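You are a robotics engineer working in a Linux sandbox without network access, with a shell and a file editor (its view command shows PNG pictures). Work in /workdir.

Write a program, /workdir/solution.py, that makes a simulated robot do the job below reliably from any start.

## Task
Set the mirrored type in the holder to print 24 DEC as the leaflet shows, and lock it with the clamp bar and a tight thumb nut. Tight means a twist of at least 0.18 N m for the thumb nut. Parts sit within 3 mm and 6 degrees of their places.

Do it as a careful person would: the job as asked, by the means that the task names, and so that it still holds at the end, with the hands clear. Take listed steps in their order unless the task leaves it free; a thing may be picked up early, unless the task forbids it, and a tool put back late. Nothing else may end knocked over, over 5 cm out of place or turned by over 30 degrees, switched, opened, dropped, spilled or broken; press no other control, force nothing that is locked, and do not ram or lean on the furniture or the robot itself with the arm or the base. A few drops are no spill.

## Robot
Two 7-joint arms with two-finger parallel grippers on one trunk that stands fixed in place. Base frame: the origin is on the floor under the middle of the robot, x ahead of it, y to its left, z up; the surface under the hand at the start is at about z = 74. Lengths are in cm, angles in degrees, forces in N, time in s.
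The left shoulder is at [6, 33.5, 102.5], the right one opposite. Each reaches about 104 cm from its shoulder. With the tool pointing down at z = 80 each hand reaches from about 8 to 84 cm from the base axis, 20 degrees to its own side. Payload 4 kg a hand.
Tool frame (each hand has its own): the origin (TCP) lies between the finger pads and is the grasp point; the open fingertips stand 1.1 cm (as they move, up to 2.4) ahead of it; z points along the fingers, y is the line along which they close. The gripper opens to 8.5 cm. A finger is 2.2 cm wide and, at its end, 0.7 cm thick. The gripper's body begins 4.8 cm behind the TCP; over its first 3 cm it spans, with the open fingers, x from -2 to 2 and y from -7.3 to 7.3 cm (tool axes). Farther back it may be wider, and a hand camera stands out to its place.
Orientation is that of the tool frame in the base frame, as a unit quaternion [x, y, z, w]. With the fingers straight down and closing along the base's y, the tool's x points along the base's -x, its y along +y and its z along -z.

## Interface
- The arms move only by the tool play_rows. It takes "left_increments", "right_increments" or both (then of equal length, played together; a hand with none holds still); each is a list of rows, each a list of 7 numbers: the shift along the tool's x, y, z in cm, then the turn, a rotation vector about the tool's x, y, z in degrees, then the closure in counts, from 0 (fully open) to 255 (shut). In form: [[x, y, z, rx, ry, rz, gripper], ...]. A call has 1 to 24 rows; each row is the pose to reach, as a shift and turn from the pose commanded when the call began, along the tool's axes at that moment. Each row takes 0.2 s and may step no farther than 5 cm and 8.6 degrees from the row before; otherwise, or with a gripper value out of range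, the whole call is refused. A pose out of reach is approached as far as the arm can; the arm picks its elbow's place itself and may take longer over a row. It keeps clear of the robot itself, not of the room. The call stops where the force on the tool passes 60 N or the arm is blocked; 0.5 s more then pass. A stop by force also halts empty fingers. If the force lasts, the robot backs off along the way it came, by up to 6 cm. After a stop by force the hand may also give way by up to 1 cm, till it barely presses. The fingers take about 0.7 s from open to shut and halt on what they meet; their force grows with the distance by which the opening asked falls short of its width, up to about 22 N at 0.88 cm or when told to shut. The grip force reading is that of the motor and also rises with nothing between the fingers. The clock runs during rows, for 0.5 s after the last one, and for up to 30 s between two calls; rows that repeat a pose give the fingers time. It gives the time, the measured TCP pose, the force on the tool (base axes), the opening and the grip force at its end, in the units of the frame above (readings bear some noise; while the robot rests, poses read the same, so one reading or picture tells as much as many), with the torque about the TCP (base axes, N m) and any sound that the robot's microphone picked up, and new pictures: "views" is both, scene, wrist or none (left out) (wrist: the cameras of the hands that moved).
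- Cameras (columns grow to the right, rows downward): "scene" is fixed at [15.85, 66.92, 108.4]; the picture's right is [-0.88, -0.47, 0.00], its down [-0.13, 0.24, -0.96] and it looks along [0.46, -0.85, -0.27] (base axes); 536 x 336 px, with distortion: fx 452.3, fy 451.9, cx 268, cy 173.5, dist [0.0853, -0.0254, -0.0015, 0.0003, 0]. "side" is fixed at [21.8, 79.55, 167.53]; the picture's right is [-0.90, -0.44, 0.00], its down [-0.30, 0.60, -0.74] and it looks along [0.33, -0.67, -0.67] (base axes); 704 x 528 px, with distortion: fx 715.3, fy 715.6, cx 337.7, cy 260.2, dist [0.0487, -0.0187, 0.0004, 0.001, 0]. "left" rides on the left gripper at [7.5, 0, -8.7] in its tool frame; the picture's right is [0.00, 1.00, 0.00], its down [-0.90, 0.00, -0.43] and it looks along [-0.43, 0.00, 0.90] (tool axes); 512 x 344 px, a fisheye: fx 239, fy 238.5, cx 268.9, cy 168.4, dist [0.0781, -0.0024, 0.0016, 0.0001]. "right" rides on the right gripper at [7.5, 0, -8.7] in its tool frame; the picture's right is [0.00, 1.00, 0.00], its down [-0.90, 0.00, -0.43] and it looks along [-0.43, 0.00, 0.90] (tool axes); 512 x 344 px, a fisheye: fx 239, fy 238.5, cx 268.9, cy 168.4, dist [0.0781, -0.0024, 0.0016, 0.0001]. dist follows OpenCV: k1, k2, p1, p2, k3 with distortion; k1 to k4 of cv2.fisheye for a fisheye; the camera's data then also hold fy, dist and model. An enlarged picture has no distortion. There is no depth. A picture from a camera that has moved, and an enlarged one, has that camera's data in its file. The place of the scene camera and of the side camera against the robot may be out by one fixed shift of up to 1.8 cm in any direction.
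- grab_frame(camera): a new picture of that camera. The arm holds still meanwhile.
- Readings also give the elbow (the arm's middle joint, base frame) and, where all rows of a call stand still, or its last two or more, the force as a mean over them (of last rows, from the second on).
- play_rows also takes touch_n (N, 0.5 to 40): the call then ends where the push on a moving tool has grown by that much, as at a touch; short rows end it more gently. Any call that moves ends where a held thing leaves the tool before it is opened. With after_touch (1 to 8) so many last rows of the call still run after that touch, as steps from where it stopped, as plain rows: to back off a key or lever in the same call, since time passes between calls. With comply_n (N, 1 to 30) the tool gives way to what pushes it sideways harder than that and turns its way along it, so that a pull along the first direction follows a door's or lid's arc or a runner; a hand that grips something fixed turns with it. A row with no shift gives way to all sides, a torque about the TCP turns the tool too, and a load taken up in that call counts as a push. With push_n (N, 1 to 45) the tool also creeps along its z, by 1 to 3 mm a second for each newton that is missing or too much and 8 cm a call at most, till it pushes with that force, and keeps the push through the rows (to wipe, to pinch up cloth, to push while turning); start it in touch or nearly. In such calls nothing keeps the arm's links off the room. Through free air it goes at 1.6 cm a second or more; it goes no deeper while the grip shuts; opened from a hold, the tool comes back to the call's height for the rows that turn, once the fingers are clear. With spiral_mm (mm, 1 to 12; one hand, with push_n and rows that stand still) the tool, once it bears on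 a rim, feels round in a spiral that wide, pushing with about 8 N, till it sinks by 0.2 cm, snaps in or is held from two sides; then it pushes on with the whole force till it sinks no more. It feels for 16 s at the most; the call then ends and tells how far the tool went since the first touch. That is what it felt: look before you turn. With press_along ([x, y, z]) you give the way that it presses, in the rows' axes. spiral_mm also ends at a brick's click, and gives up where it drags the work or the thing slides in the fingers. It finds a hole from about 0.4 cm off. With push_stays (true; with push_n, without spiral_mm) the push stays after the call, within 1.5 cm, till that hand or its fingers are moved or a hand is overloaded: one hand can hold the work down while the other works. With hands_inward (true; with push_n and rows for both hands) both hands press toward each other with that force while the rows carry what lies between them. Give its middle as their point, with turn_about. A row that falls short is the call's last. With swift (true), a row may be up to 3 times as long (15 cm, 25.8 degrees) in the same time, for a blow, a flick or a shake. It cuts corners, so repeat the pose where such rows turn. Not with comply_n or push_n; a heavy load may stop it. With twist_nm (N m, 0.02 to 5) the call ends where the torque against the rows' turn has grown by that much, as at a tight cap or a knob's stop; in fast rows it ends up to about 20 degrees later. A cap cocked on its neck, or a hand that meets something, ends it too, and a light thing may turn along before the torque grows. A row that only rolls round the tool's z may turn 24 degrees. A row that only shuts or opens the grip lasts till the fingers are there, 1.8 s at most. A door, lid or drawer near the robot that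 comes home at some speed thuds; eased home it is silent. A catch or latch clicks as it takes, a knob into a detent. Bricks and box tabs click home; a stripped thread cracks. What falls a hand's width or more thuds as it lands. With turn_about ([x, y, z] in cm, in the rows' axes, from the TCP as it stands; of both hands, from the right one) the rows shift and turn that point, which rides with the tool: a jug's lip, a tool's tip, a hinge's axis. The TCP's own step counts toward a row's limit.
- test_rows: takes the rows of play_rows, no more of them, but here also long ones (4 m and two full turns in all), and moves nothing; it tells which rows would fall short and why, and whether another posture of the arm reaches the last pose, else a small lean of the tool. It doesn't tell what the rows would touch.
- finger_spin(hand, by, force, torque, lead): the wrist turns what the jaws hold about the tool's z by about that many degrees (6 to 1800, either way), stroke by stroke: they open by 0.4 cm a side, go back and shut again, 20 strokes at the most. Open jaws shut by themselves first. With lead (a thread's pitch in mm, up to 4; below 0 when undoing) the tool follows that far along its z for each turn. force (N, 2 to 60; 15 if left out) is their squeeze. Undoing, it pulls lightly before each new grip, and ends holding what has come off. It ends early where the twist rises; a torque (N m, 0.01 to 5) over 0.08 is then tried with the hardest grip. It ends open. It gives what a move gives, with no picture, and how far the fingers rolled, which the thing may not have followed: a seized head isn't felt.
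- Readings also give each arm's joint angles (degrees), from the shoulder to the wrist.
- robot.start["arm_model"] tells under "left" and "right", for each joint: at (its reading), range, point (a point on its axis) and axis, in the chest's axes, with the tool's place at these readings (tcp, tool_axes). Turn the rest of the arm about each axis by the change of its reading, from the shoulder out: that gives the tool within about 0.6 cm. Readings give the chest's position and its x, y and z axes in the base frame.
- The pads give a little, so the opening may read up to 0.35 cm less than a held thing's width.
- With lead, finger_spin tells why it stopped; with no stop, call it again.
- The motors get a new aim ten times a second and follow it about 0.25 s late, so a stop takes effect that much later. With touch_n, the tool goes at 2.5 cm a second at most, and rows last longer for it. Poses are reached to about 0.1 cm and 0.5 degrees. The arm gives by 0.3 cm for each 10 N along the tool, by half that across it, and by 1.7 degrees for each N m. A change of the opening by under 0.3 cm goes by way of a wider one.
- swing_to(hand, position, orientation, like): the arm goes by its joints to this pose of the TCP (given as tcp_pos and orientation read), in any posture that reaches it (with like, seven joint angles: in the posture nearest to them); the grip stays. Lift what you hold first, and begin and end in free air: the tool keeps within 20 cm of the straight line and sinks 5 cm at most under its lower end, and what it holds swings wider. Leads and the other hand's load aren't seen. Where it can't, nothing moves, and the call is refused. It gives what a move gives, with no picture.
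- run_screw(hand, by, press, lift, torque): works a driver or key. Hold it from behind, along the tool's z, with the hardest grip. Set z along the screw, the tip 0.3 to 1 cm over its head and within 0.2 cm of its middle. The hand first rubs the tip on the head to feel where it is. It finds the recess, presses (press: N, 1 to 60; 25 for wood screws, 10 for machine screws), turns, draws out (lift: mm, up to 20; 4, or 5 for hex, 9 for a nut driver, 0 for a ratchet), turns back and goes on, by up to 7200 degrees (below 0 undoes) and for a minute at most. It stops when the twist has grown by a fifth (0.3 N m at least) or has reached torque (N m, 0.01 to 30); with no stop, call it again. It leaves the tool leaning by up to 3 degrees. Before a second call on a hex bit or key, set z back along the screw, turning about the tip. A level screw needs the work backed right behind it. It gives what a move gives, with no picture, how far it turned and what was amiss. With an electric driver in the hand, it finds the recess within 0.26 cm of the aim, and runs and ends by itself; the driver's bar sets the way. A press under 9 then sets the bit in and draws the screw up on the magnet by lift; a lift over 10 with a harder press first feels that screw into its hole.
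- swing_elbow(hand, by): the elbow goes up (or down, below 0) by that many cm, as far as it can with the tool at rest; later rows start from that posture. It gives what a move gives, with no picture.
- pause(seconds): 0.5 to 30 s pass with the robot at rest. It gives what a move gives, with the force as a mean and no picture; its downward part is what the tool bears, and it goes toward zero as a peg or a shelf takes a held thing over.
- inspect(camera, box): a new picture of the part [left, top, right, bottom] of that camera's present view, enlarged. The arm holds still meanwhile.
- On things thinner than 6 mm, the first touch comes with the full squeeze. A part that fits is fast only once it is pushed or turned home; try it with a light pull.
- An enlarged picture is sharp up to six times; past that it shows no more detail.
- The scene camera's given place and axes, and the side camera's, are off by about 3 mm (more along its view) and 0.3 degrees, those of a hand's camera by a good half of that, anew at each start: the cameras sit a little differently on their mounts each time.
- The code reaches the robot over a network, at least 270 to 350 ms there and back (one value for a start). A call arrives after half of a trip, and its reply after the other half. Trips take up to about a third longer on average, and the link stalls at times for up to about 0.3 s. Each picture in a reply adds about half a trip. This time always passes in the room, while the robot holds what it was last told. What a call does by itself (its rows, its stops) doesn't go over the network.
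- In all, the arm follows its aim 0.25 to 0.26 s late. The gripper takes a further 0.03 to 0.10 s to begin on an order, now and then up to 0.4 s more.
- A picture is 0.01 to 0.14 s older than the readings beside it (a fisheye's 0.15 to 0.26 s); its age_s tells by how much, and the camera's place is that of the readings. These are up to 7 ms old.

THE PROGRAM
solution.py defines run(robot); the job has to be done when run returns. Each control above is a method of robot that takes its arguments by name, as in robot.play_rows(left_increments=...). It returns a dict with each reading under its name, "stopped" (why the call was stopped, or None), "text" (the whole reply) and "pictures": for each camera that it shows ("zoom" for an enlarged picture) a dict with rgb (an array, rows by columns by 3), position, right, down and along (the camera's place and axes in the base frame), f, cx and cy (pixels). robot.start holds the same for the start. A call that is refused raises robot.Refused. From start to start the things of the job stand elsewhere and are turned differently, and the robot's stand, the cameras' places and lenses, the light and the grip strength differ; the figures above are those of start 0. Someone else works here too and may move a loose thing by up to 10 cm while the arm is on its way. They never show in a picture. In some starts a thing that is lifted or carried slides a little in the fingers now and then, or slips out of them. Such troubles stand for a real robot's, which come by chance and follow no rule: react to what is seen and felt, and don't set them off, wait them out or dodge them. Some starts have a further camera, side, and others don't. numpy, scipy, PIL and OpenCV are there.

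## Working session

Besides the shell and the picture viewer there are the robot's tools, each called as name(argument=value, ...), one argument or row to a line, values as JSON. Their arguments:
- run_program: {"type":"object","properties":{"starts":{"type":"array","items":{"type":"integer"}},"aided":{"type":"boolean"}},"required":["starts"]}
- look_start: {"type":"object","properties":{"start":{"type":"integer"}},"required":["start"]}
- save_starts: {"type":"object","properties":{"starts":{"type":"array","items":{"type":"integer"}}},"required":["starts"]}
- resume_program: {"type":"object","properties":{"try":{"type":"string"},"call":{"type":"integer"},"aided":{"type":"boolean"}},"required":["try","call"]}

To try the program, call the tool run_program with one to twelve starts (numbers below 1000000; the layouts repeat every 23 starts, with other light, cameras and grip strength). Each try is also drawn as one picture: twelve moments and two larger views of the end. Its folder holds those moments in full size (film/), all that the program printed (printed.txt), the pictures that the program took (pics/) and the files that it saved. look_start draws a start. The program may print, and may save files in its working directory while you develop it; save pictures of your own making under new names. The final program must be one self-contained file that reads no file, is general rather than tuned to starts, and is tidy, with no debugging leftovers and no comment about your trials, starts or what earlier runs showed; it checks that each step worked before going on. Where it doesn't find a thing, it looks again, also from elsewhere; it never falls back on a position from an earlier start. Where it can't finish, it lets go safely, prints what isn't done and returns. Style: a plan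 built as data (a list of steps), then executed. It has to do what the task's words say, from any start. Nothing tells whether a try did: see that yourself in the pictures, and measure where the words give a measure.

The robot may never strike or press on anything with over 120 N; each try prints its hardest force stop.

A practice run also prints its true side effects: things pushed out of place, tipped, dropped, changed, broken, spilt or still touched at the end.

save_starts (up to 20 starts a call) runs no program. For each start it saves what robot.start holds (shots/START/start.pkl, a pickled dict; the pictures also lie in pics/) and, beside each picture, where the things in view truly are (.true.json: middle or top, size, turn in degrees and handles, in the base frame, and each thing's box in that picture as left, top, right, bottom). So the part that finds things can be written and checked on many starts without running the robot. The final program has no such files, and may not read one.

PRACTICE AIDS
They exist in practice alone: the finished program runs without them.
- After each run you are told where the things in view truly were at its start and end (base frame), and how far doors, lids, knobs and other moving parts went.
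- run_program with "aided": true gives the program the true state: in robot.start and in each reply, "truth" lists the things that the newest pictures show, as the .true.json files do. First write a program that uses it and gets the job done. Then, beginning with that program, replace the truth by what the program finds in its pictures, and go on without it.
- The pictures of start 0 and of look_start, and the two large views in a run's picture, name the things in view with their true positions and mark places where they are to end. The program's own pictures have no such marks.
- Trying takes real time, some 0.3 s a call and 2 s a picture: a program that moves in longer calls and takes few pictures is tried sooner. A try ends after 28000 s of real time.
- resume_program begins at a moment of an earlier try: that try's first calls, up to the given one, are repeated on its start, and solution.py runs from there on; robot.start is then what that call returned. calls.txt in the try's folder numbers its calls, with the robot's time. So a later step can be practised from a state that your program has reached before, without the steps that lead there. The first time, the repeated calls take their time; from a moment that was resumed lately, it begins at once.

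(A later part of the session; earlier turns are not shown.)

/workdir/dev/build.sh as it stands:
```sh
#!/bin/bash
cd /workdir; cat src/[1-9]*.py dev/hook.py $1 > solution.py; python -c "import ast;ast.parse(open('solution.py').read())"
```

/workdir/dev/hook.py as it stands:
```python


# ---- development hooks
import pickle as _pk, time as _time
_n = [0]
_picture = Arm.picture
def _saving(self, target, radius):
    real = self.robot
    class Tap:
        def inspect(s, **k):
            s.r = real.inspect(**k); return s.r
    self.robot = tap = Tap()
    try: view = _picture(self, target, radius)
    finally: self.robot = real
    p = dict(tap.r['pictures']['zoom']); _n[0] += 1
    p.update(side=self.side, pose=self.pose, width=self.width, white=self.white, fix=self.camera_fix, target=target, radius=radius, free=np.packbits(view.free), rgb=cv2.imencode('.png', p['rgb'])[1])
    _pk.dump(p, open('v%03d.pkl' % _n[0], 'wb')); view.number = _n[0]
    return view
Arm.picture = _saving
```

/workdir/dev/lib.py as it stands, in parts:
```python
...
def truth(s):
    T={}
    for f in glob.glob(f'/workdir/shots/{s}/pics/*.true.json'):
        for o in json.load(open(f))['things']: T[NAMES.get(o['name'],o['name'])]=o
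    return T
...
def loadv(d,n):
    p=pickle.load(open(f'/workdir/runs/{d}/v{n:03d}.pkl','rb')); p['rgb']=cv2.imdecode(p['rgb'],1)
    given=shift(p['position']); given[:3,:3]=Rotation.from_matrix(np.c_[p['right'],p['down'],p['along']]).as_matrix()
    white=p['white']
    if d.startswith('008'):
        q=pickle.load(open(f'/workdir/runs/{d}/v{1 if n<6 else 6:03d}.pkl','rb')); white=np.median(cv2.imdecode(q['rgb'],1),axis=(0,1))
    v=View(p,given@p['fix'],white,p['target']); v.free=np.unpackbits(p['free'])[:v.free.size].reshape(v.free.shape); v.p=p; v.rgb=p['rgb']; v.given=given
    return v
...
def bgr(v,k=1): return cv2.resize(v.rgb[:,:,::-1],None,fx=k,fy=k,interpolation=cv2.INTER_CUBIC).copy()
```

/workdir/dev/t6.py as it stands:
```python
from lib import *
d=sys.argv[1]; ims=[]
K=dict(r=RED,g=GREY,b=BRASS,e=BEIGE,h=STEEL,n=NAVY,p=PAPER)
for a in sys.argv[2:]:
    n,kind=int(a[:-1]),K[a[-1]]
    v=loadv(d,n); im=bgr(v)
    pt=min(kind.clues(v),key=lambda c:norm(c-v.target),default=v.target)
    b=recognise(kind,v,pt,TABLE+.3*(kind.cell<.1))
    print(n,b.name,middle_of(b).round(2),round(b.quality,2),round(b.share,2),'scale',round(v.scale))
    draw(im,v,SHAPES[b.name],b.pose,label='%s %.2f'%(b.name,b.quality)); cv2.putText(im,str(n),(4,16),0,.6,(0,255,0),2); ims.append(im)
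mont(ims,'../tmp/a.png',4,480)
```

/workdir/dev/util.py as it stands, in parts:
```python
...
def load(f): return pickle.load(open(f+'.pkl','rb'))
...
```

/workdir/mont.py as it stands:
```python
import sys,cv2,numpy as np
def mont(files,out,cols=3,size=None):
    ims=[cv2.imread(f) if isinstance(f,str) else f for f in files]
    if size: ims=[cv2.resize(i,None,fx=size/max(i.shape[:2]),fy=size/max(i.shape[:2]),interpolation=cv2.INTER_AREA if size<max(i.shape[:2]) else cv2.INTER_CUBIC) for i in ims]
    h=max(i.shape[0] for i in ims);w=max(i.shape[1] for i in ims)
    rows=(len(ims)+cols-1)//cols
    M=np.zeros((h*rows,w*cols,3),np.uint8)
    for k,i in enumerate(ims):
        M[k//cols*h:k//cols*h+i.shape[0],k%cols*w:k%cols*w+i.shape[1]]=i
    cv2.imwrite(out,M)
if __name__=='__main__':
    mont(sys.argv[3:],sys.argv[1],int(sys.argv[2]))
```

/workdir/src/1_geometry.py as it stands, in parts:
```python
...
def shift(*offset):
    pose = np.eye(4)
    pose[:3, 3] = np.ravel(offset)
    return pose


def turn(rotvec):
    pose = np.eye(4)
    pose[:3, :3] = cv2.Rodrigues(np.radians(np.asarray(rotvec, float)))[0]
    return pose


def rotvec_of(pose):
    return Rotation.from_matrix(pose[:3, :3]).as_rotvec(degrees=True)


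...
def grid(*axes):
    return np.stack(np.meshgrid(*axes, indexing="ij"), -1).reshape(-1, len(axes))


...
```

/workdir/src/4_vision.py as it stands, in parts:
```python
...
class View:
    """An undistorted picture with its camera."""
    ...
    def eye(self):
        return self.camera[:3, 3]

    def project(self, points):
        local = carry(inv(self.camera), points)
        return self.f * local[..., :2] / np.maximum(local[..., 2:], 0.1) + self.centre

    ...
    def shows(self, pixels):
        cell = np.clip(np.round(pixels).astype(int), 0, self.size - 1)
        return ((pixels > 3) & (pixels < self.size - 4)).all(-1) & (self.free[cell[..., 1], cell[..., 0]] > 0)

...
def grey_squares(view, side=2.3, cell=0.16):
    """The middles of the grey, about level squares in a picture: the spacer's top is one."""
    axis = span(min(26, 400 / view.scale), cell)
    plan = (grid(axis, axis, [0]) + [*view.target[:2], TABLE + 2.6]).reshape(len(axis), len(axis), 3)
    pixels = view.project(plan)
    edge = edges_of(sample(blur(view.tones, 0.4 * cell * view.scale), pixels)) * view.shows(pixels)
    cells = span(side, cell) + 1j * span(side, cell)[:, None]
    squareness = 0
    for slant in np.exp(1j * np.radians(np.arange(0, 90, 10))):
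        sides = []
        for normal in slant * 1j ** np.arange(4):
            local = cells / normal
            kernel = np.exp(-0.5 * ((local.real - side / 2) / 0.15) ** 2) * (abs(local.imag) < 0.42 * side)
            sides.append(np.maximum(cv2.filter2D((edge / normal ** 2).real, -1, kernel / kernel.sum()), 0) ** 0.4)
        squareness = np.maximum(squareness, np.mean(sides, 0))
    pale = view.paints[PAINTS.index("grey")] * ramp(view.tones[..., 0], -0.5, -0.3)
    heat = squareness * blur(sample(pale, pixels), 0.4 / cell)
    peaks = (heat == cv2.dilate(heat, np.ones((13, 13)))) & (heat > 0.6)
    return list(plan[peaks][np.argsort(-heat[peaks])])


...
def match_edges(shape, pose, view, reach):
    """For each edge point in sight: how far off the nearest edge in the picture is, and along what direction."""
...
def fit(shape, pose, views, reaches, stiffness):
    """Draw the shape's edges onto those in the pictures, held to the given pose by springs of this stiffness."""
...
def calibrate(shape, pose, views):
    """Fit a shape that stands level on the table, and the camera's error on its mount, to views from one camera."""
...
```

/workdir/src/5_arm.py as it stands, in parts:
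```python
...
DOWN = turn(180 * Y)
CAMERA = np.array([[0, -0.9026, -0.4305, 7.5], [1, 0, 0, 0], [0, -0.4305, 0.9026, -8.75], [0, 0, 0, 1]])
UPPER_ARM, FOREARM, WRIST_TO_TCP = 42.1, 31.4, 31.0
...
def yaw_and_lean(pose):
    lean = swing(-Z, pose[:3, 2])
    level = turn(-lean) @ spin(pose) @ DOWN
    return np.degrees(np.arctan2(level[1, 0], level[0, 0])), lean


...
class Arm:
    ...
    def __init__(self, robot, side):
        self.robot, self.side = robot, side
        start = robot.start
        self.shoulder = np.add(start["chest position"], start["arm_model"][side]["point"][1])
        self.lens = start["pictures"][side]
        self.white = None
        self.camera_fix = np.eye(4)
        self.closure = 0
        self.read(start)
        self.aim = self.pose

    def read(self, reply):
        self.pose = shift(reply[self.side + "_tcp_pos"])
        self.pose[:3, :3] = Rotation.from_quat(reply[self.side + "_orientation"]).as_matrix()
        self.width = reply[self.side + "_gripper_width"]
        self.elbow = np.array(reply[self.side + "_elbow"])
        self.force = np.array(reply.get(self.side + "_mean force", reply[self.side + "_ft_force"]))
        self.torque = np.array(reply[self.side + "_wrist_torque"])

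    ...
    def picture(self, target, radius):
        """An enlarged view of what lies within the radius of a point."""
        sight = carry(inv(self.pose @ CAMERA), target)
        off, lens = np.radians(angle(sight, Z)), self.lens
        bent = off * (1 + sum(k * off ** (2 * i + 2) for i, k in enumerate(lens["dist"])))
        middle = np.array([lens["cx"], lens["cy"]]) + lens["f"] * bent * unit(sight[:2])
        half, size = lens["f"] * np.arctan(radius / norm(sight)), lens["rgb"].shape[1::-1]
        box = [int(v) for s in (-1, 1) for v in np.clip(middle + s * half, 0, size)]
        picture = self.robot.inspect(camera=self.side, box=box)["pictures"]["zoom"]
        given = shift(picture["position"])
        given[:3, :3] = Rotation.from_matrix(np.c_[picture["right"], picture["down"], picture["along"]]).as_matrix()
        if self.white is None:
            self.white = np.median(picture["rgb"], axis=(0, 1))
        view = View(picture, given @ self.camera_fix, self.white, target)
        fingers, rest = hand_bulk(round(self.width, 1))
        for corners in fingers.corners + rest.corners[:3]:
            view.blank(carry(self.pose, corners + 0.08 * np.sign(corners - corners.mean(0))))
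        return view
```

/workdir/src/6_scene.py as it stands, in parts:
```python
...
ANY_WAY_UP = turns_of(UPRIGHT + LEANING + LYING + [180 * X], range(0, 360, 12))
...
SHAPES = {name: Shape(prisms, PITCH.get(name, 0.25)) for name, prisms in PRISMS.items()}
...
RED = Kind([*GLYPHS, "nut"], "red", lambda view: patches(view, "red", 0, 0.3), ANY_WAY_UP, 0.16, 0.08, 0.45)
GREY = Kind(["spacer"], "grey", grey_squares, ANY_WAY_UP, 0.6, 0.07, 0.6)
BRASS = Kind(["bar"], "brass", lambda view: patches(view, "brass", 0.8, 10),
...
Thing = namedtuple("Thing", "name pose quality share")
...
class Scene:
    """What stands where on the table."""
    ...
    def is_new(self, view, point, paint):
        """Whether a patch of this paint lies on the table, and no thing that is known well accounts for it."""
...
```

run_program(
  starts=[4,2,8],
)

```text
start 4: the program ran to its end; ended at 126 s after 72 calls; force stops 0; side effects: none; picture: runs/010_start4/film.png
truly, at the start (base frame, cm): letter c block middle [69.1, 18.4, 76.1], turned -51.0 degrees; letter d block middle [58.7, 24.5, 75.1], turned 137.0 degrees; letter e block middle [75.1, 25.2, 76.1], turned -16.0 degrees; figure two block middle [64.7, -33.9, 76.1], turned 67.0 degrees; blank spacer middle [71.5, -22.0, 75.5], turned -89.0 degrees; figure four block middle [55.6, -15.3, 75.5], turned 68.0 degrees; clamp bar middle [80.5, -4.6, 74.5], turned -80.0 degrees; thumb nut middle [73.7, -43.1, 75.3], turned -14.0 degrees; letter n block middle [65.3, 23.5, 76.1], turned -87.0 degrees; letter a block middle [65.3, 11.5, 76.1], turned -88.0 degrees; figure five block middle [65.3, -26.5, 76.1], turned -87.0 degrees
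truly, at the end (base frame, cm): letter c block middle [69.1, 18.4, 76.1], turned -51.0 degrees; letter d block middle [58.7, 24.5, 75.1], turned 137.0 degrees; letter e block middle [75.1, 25.2, 76.1], turned -16.0 degrees; figure two block middle [64.7, -33.9, 76.1], turned 67.0 degrees; blank spacer middle [71.5, -22.0, 75.5], turned -89.0 degrees; figure four block middle [55.6, -15.3, 75.5], turned 68.0 degrees; clamp bar middle [80.5, -4.6, 74.5], turned -80.0 degrees; thumb nut middle [73.7, -43.1, 75.3], turned -14.0 degrees; letter a block middle [65.3, 11.5, 76.1], turned -88.0 degrees; figure five block middle [65.3, -26.5, 76.1], turned -87.0 degrees; letter n block middle [65.3, 23.5, 76.1], turned -87.0 degrees; figure six block middle [71.9, -35.5, 76.1], turned -85.0 degrees
   seen 2 leaflet [96.7 -8.7 87.4] [ 50. -47. -76.] 0.5 0.96
   seen 3 holder [69.6 -8.9 76.4] 0.68 0.92
   holder [71.73 -7.52 74.  ] [ -0.     0.   -90.07] fix [-0.1   0.17  0.04] [ 0.09 -0.1  -0.01] 0.72
   seen 9 mat [67.9 17.5 74.1] 0.89 0.83
   seen 10 C [69.1 18.4 76.1] 0.75 0.78
   seen 11 A [65.3 11.5 76.1] 0.85 1.0
   seen 12 4 [ 55.6 -15.2  75.5] 0.81 1.0
   seen 13 bar [80.4 -4.6 74.5] 0.8 0.88
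   seen 14 unread block [69.1 18.4 76. ] 0.63 0.75
   seen 15 mat [67.9 17.4 74.2] 0.65 1.0
   seen 16 E [75.1 25.  75.8] 0.71 1.0
   seen 17 N [65.3 23.5 76.1] 0.79 1.0
   seen 18 C [69.1 18.5 76.1] 0.8 1.0
   seen 19 unread block [58.8 24.6 75.1] 0.78 1.0
   seen 21 unread block [58.8 24.6 75.1] 0.64 1.0
   seen 22 mat [68.  17.6 74.3] 0.76 0.37
   seen 23 spacer [67.1  1.4 75.5] 0.38 1.0
   seen 24 D [58.7 24.5 75.1] 0.75 1.0
   holder [71.85 -7.51 74.  ] [  0.    -0.   -90.24] fix [ 0.12  0.1  -0.05] [-0.17 -0.03 -0.08] 0.77
   seen 32 bar [80.6 -4.7 74.5] 0.92 1.0
   seen 33 spacer [ 71.7 -17.4  75.3] 0.4 0.83
   seen 34 spacer [ 67.3 -16.5  75.6] 0.49 1.0
   seen 35 mat [ 68.1 -32.5  74.1] 0.86 1.0
   seen 36 nut [ 73.8 -43.1  75.5] 0.65 1.0
   seen 37 6 [ 72.  -35.5  76.1] 0.95 1.0
   seen 38 2 [ 64.8 -33.9  76.1] 0.9 1.0
   seen 39 5 [ 65.4 -26.5  76.1] 0.87 1.0
   seen 40 spacer [ 71.3 -20.4  75.2] 0.36 1.0
   seen 41 spacer [ 67.6 -17.3  75.5] 0.43 1.0
   seen 42 spacer [ 72.  -17.9  75.2] 0.43 1.0
   seen 44 spacer [ 71.1 -17.3  75.1] 0.4 1.0
['2', '4', '5', '6', 'A', 'C', 'D', 'E', 'N', 'bar', 'holder', 'leaflet', 'mat', 'mat', 'nut'] 26.691306506

start 2: the program ran to its end; ended at 112 s after 64 calls; force stops 0; side effects: none; picture: runs/010_start2/film.png
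truly, at the start (base frame, cm): letter c block middle [54.9, 14.5, 75.5], turned 91.0 degrees; letter d block middle [77.7, 27.0, 75.5], turned 27.0 degrees; letter e block middle [52.9, 7.1, 75.5], turned -157.0 degrees; figure two block middle [62.1, -25.1, 76.1], turned -157.0 degrees; blank spacer middle [62.2, -3.0, 75.4], turned -42.0 degrees; figure four block middle [75.4, -20.9, 75.5], turned -178.0 degrees; clamp bar middle [76.7, 8.4, 74.5], turned 102.0 degrees; thumb nut middle [75.0, -13.3, 75.3], turned 160.0 degrees; letter a block middle [60.3, 26.5, 76.1], turned -88.0 degrees; letter n block middle [60.3, 38.5, 76.1], turned -87.0 degrees; figure five block middle [60.3, -11.5, 76.1], turned -87.0 degrees; figure six block middle [66.9, -20.5, 76.1], turned -85.0 degrees
truly, at the end (base frame, cm): letter c block middle [54.9, 14.5, 75.5], turned 91.0 degrees; letter d block middle [77.7, 27.0, 75.5], turned 27.0 degrees; letter e block middle [52.9, 7.1, 75.5], turned -157.0 degrees; figure two block middle [62.1, -25.1, 76.1], turned -157.0 degrees; blank spacer middle [62.2, -3.0, 75.4], turned -42.0 degrees; figure four block middle [75.4, -20.9, 75.5], turned -178.0 degrees; clamp bar middle [76.7, 8.4, 74.5], turned 102.0 degrees; thumb nut middle [75.0, -13.3, 75.3], turned 160.0 degrees; figure five block middle [60.3, -11.5, 76.1], turned -87.0 degrees; letter n block middle [60.3, 38.5, 76.1], turned -87.0 degrees; figure six block middle [66.9, -20.5, 76.1], turned -85.0 degrees; letter a block middle [60.3, 26.5, 76.1], turned -88.0 degrees
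   seen 2 leaflet [91.   2.1 87.6] [ 50. -47. -77.] 0.57 0.88
   seen 3 holder [64.9  7.6 76.5] 0.89 1.0
   holder [66.78  7.48 74.  ] [  0.    -0.   -90.13] fix [-0.09 -0.04  0.16] [0.25 0.11 0.09] 0.82
   seen 10 C [55.  14.5 75.5] 0.86 1.0
   seen 11 E [53.   7.1 75.5] 0.87 1.0
   seen 12 nut [ 75.  -13.3  75.3] 0.94 1.0
   seen 13 5 [ 60.3 -11.9  75.5] 0.74 1.0
   seen 14 bar [76.7  8.4 74.5] 0.86 1.0
   seen 15 spacer [62.3 -3.  75.2] 0.81 1.0
   seen 16 spacer [67.1 17.3 75.6] 0.59 0.82
   seen 17 mat [63.  32.5 74.1] 0.92 1.0
   seen 18 N [60.4 38.5 76.1] 0.98 1.0
   seen 19 D [77.8 27.  75.5] 0.85 1.0
   seen 20 A [60.4 26.5 76.1] 0.84 1.0
   holder [66.63  7.57 74.  ] [  0.    -0.   -90.01] fix [-0.    0.02 -0.12] [-0.08 -0.14 -0.29] 0.77
   seen 29 mat [ 62.9 -17.4  74.2] 0.91 0.81
   seen 30 unread block [ 75.1 -20.5  75.3] 0.62 0.59
   seen 31 unread block [ 66.7 -20.7  75.7] 0.9 0.23
   seen 32 spacer [ 71.4 -20.3  75.3] 0.41 0.51
   seen 33 mat [ 62.9 -17.5  74.2] 0.71 1.0
   seen 34 2 [ 62.  -25.   76.1] 0.89 1.0
   seen 35 4 [ 75.2 -20.7  75.5] 0.88 1.0
   seen 36 6 [ 66.7 -20.4  76.1] 0.91 1.0
   seen 37 5 [ 60.1 -11.4  76.1] 0.87 1.0
   seen 39 mat [ 62.8 -17.4  74.3] 0.84 0.69
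['2', '4', '5', '6', 'A', 'C', 'D', 'E', 'N', 'bar', 'holder', 'leaflet', 'mat', 'mat', 'nut', 'spacer'] 24.532386526

start 8: the program crashed; ended at 16 s after 9 calls; force stops 0; side effects: none; picture: runs/010_start8/film.png
truly, at the start (base frame, cm): letter c block middle [59.1, -13.5, 75.5], turned 34.0 degrees; letter d block middle [45.1, 21.7, 75.5], turned 75.0 degrees; letter e block middle [66.2, 17.6, 76.1], turned -151.0 degrees; figure two block middle [60.4, -30.3, 76.1], turned 37.0 degrees; blank spacer middle [79.9, -20.8, 75.2], turned -11.0 degrees; figure four block middle [62.7, -35.7, 76.1], turned -92.0 degrees; clamp bar middle [49.8, 4.2, 74.5], turned 142.0 degrees; thumb nut middle [73.8, -13.7, 75.3], turned -152.0 degrees; letter a block middle [60.3, 16.5, 76.1], turned -88.0 degrees; letter n block middle [60.3, 28.5, 76.1], turned -87.0 degrees; figure five block middle [60.3, -21.5, 76.1], turned -87.0 degrees; figure six block middle [66.9, -30.5, 76.1], turned -85.0 degrees
truly, at the end (base frame, cm): letter c block middle [59.1, -13.5, 75.5], turned 34.0 degrees; letter d block middle [45.1, 21.7, 75.5], turned 75.0 degrees; letter e block middle [66.2, 17.6, 76.1], turned -151.0 degrees; figure two block middle [60.4, -30.3, 76.1], turned 37.0 degrees; blank spacer middle [79.9, -20.8, 75.2], turned -11.0 degrees; figure four block middle [62.7, -35.7, 76.1], turned -92.0 degrees; clamp bar middle [49.8, 4.2, 74.5], turned 142.0 degrees; thumb nut middle [73.8, -13.7, 75.3], turned -152.0 degrees; letter a block middle [60.3, 16.5, 76.1], turned -88.0 degrees; letter n block middle [60.3, 28.5, 76.1], turned -87.0 degrees; figure five block middle [60.3, -21.5, 76.1], turned -87.0 degrees; figure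 six block middle [66.9, -30.5, 76.1], turned -85.0 degrees
   seen 2 leaflet [ 91.8 -10.4  87.6] [ 50. -48. -78.] 0.39 0.97
   seen 3 leaflet [ 91.7 -10.4  87.7] [ 50. -48. -78.] 0.39 0.99
   seen 4 leaflet [91.5  0.2 87.6] [ 50. -48. -79.] 0.25 1.0
Traceback (most recent call last):
  File "solution.py", line 1100, in run
    c.use('left'); c.look((50,15,TABLE),30,19); c.find_leaflet(); c.find_holder(); c.measure_holder(); c.survey(); c.read_blanks()
                                                ~~~~~~~~~~~~~~^^
  File "solution.py", line 912, in find_leaflet
    raise Trouble("the leaflet is not to be seen")
<run_path>.Trouble: the leaflet is not to be seen
```

```bash
cd /workdir/dev; cat > t7.py <<'EOF'
from lib import *
H=SHAPES['holder']
np.set_printoptions(suppress=True,linewidth=200)
def calviews(d):
    out={}
    for f in sorted(glob.glob(f'../runs/{d}/v*.pkl')):
        p=pickle.load(open(f,'rb'))
        if p['radius']==11: out.setdefault(p['side'],[]).append(int(f[-7:-4]))
    return out
if __name__=='__main__':
  for d,xy in (('010_start2',(66.7,7.5)),('010_start4',(71.7,-7.5))):
    for side,ns in calviews(d).items():
        V=[loadv(d,n) for n in ns]
        pose,fix=calibrate(H,shift(*xy,74)@turn(-90*Z),V)
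        print(d,side,pose[:3,3].round(2),rotvec_of(pose).round(2),fix[:3,3].round(2),rotvec_of(fix).round(2))
        for n,v in zip(ns,V):
            p=fit(H,pose,[v],[.1,.08,.06,.06],np.zeros((6,6))); m=match_edges(H,pose,v,.1); m2=match_edges(H,p,v,.1)
            yl=yaw_and_lean(v.p['pose'])
            print('  ',n,'eye',(v.eye-pose[:3,3]).round(0),'yaw',round(yl[0]),'lean',round(norm(yl[1])),'d',(p-pose)[:3,3].round(2),rotvec_of(p@inv(pose)).round(2),'mad',np.median(abs(m.miss)).round(3),np.median(abs(m2.miss)).round(3), 'cam',(inv(v.p['pose']@CAMERA)@v.given)[:3,3].round(2),rotvec_of(inv(v.p['pose']@CAMERA)@v.given).round(2))
EOF
python t7.py
```

```text
010_start2 left [66.78  7.48 74.  ] [  0.    -0.   -90.13] [-0.09 -0.04  0.16] [0.25 0.11 0.09]
   4 eye [-3. -7. 18.] yaw 80 lean 0 d [ 0.01 -0.    0.01] [ 0.08 -0.15  0.06] mad 0.012 0.011 cam [-0.04  0.02 -0.1 ] [ 0.05 -0.02  0.06]
   5 eye [-2.  0. 31.] yaw 100 lean 0 d [0.01 0.01 0.07] [-0.53 -0.41 -0.04] mad 0.016 0.011 cam [-0.05 -0.02 -0.05] [-0.06  0.01  0.13]
   6 eye [ 3. -1. 24.] yaw 170 lean 0 d [0.01 0.   0.01] [-0.22 -0.1   0.07] mad 0.019 0.018 cam [ 0.   -0.01 -0.03] [ 0.06 -0.    0.13]
   7 eye [-0.  6. 30.] yaw -110 lean 0 d [0.01 0.03 0.06] [-0.19 -0.38  0.01] mad 0.015 0.012 cam [ 0.02  0.07 -0.08] [-0.13  0.03  0.01]
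   8 eye [-2.  7. 18.] yaw -90 lean 0 d [ 0.02 -0.   -0.04] [-0.33 -0.34  0.02] mad 0.016 0.012 cam [ 0.07  0.07 -0.06] [ 0.07 -0.04  0.03]
010_start2 right [66.63  7.57 74.  ] [  0.    -0.   -90.01] [-0.    0.02 -0.12] [-0.08 -0.14 -0.29]
   24 eye [-3.  4. 19.] yaw -80 lean 0 d [-0.01 -0.01  0.01] [ 0.27 -0.13 -0.06] mad 0.018 0.013 cam [-0.12 -0.15  0.  ] [-0.02 -0.03 -0.04]
   25 eye [-2.  0. 31.] yaw -100 lean 0 d [0.03 0.01 0.06] [ 0.08 -0.6  -0.07] mad 0.021 0.018 cam [-0.12 -0.11 -0.04] [ 0.05 -0.07  0.01]
   26 eye [ 3.  1. 24.] yaw -170 lean 0 d [ 0.02 -0.    0.01] [-0.17 -0.55  0.02] mad 0.026 0.019 cam [-0.11  0.06  0.02] [ 0.03 -0.09 -0.11]
   27 eye [-2. -9. 29.] yaw 110 lean 28 d [ 0.01  0.02 -0.01] [-0.01 -0.12  0.11] mad 0.017 0.015 cam [0.02 0.08 0.09] [0.01 0.05 0.01]
   28 eye [-3. -8. 18.] yaw 90 lean 28 d [ 0.02 -0.    0.07] [-0.07 -0.65  0.02] mad 0.019 0.011 cam [0.07 0.08 0.  ] [-0.07 -0.04  0.06]
010_start4 left [71.73 -7.52 74.  ] [ -0.     0.   -90.06] [-0.1   0.17  0.04] [ 0.09 -0.1  -0.01]
   4 eye [-7. -6. 18.] yaw 80 lean 14 d [-0.03  0.01  0.03] [0.11 0.44 0.07] mad 0.022 0.017 cam [ 0.04  0.05 -0.11] [ 0.11 -0.04 -0.02]
   5 eye [-7. -3. 30.] yaw 100 lean 14 d [-0.02  0.02 -0.05] [-0.16  0.88  0.05] mad 0.027 0.017 cam [-0.01  0.01 -0.08] [-0.    0.01 -0.  ]
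   6 eye [ 2. -0. 24.] yaw 170 lean 14 d [ 0.   -0.    0.02] [ 0.22 -0.01 -0.03] mad 0.024 0.025 cam [0.09 0.   0.01] [ 0.01 -0.09 -0.03]
   7 eye [-3.  8. 29.] yaw -110 lean 28 d [ 0.05 -0.02 -0.04] [-0.18 -0.88 -0.16] mad 0.023 0.016 cam [ 0.03  0.06 -0.04] [ 0.09 -0.    0.1 ]
   8 eye [-3.  6. 18.] yaw -90 lean 28 d [-0.01 -0.03 -0.1 ] [-0.62 -0.07 -0.13] mad 0.03 0.018 cam [-0.02  0.04 -0.04] [0.05 0.04 0.05]
010_start4 right [71.85 -7.51 74.  ] [  0.    -0.   -90.24] [ 0.12  0.1  -0.05] [-0.17 -0.03 -0.08]
   26 eye [-3.  7. 18.] yaw -80 lean 0 d [ 0.   -0.   -0.04] [-0.32 -0.18 -0.05] mad 0.019 0.013 cam [ 0.1   0.09 -0.  ] [ 0.12  0.14 -0.01]
   27 eye [-2. -0. 31.] yaw -100 lean 0 d [0.05 0.01 0.05] [-0.11 -1.03 -0.01] mad 0.024 0.016 cam [ 0.11 -0.04  0.02] [ 0.03  0.05 -0.03]
   28 eye [ 3.  1. 24.] yaw -170 lean 0 d [ 0.01 -0.    0.01] [-0.19 -0.55  0.  ] mad 0.027 0.025 cam [ 0.04 -0.12  0.05] [-0.07  0.02 -0.17]
   29 eye [ 2. -4. 30.] yaw 110 lean 14 d [0.04 0.   0.01] [-0.1  -0.01  0.07] mad 0.03 0.019 cam [-0.1  -0.07 -0.03] [-0.04 -0.01 -0.25]
   30 eye [-2. -7. 18.] yaw 90 lean 0 d [ 0.01  0.01 -0.01] [ 0.16 -0.19  0.13] mad 0.015 0.013 cam [-0.1   0.01 -0.02] [ 0.11 -0.01 -0.08]
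```

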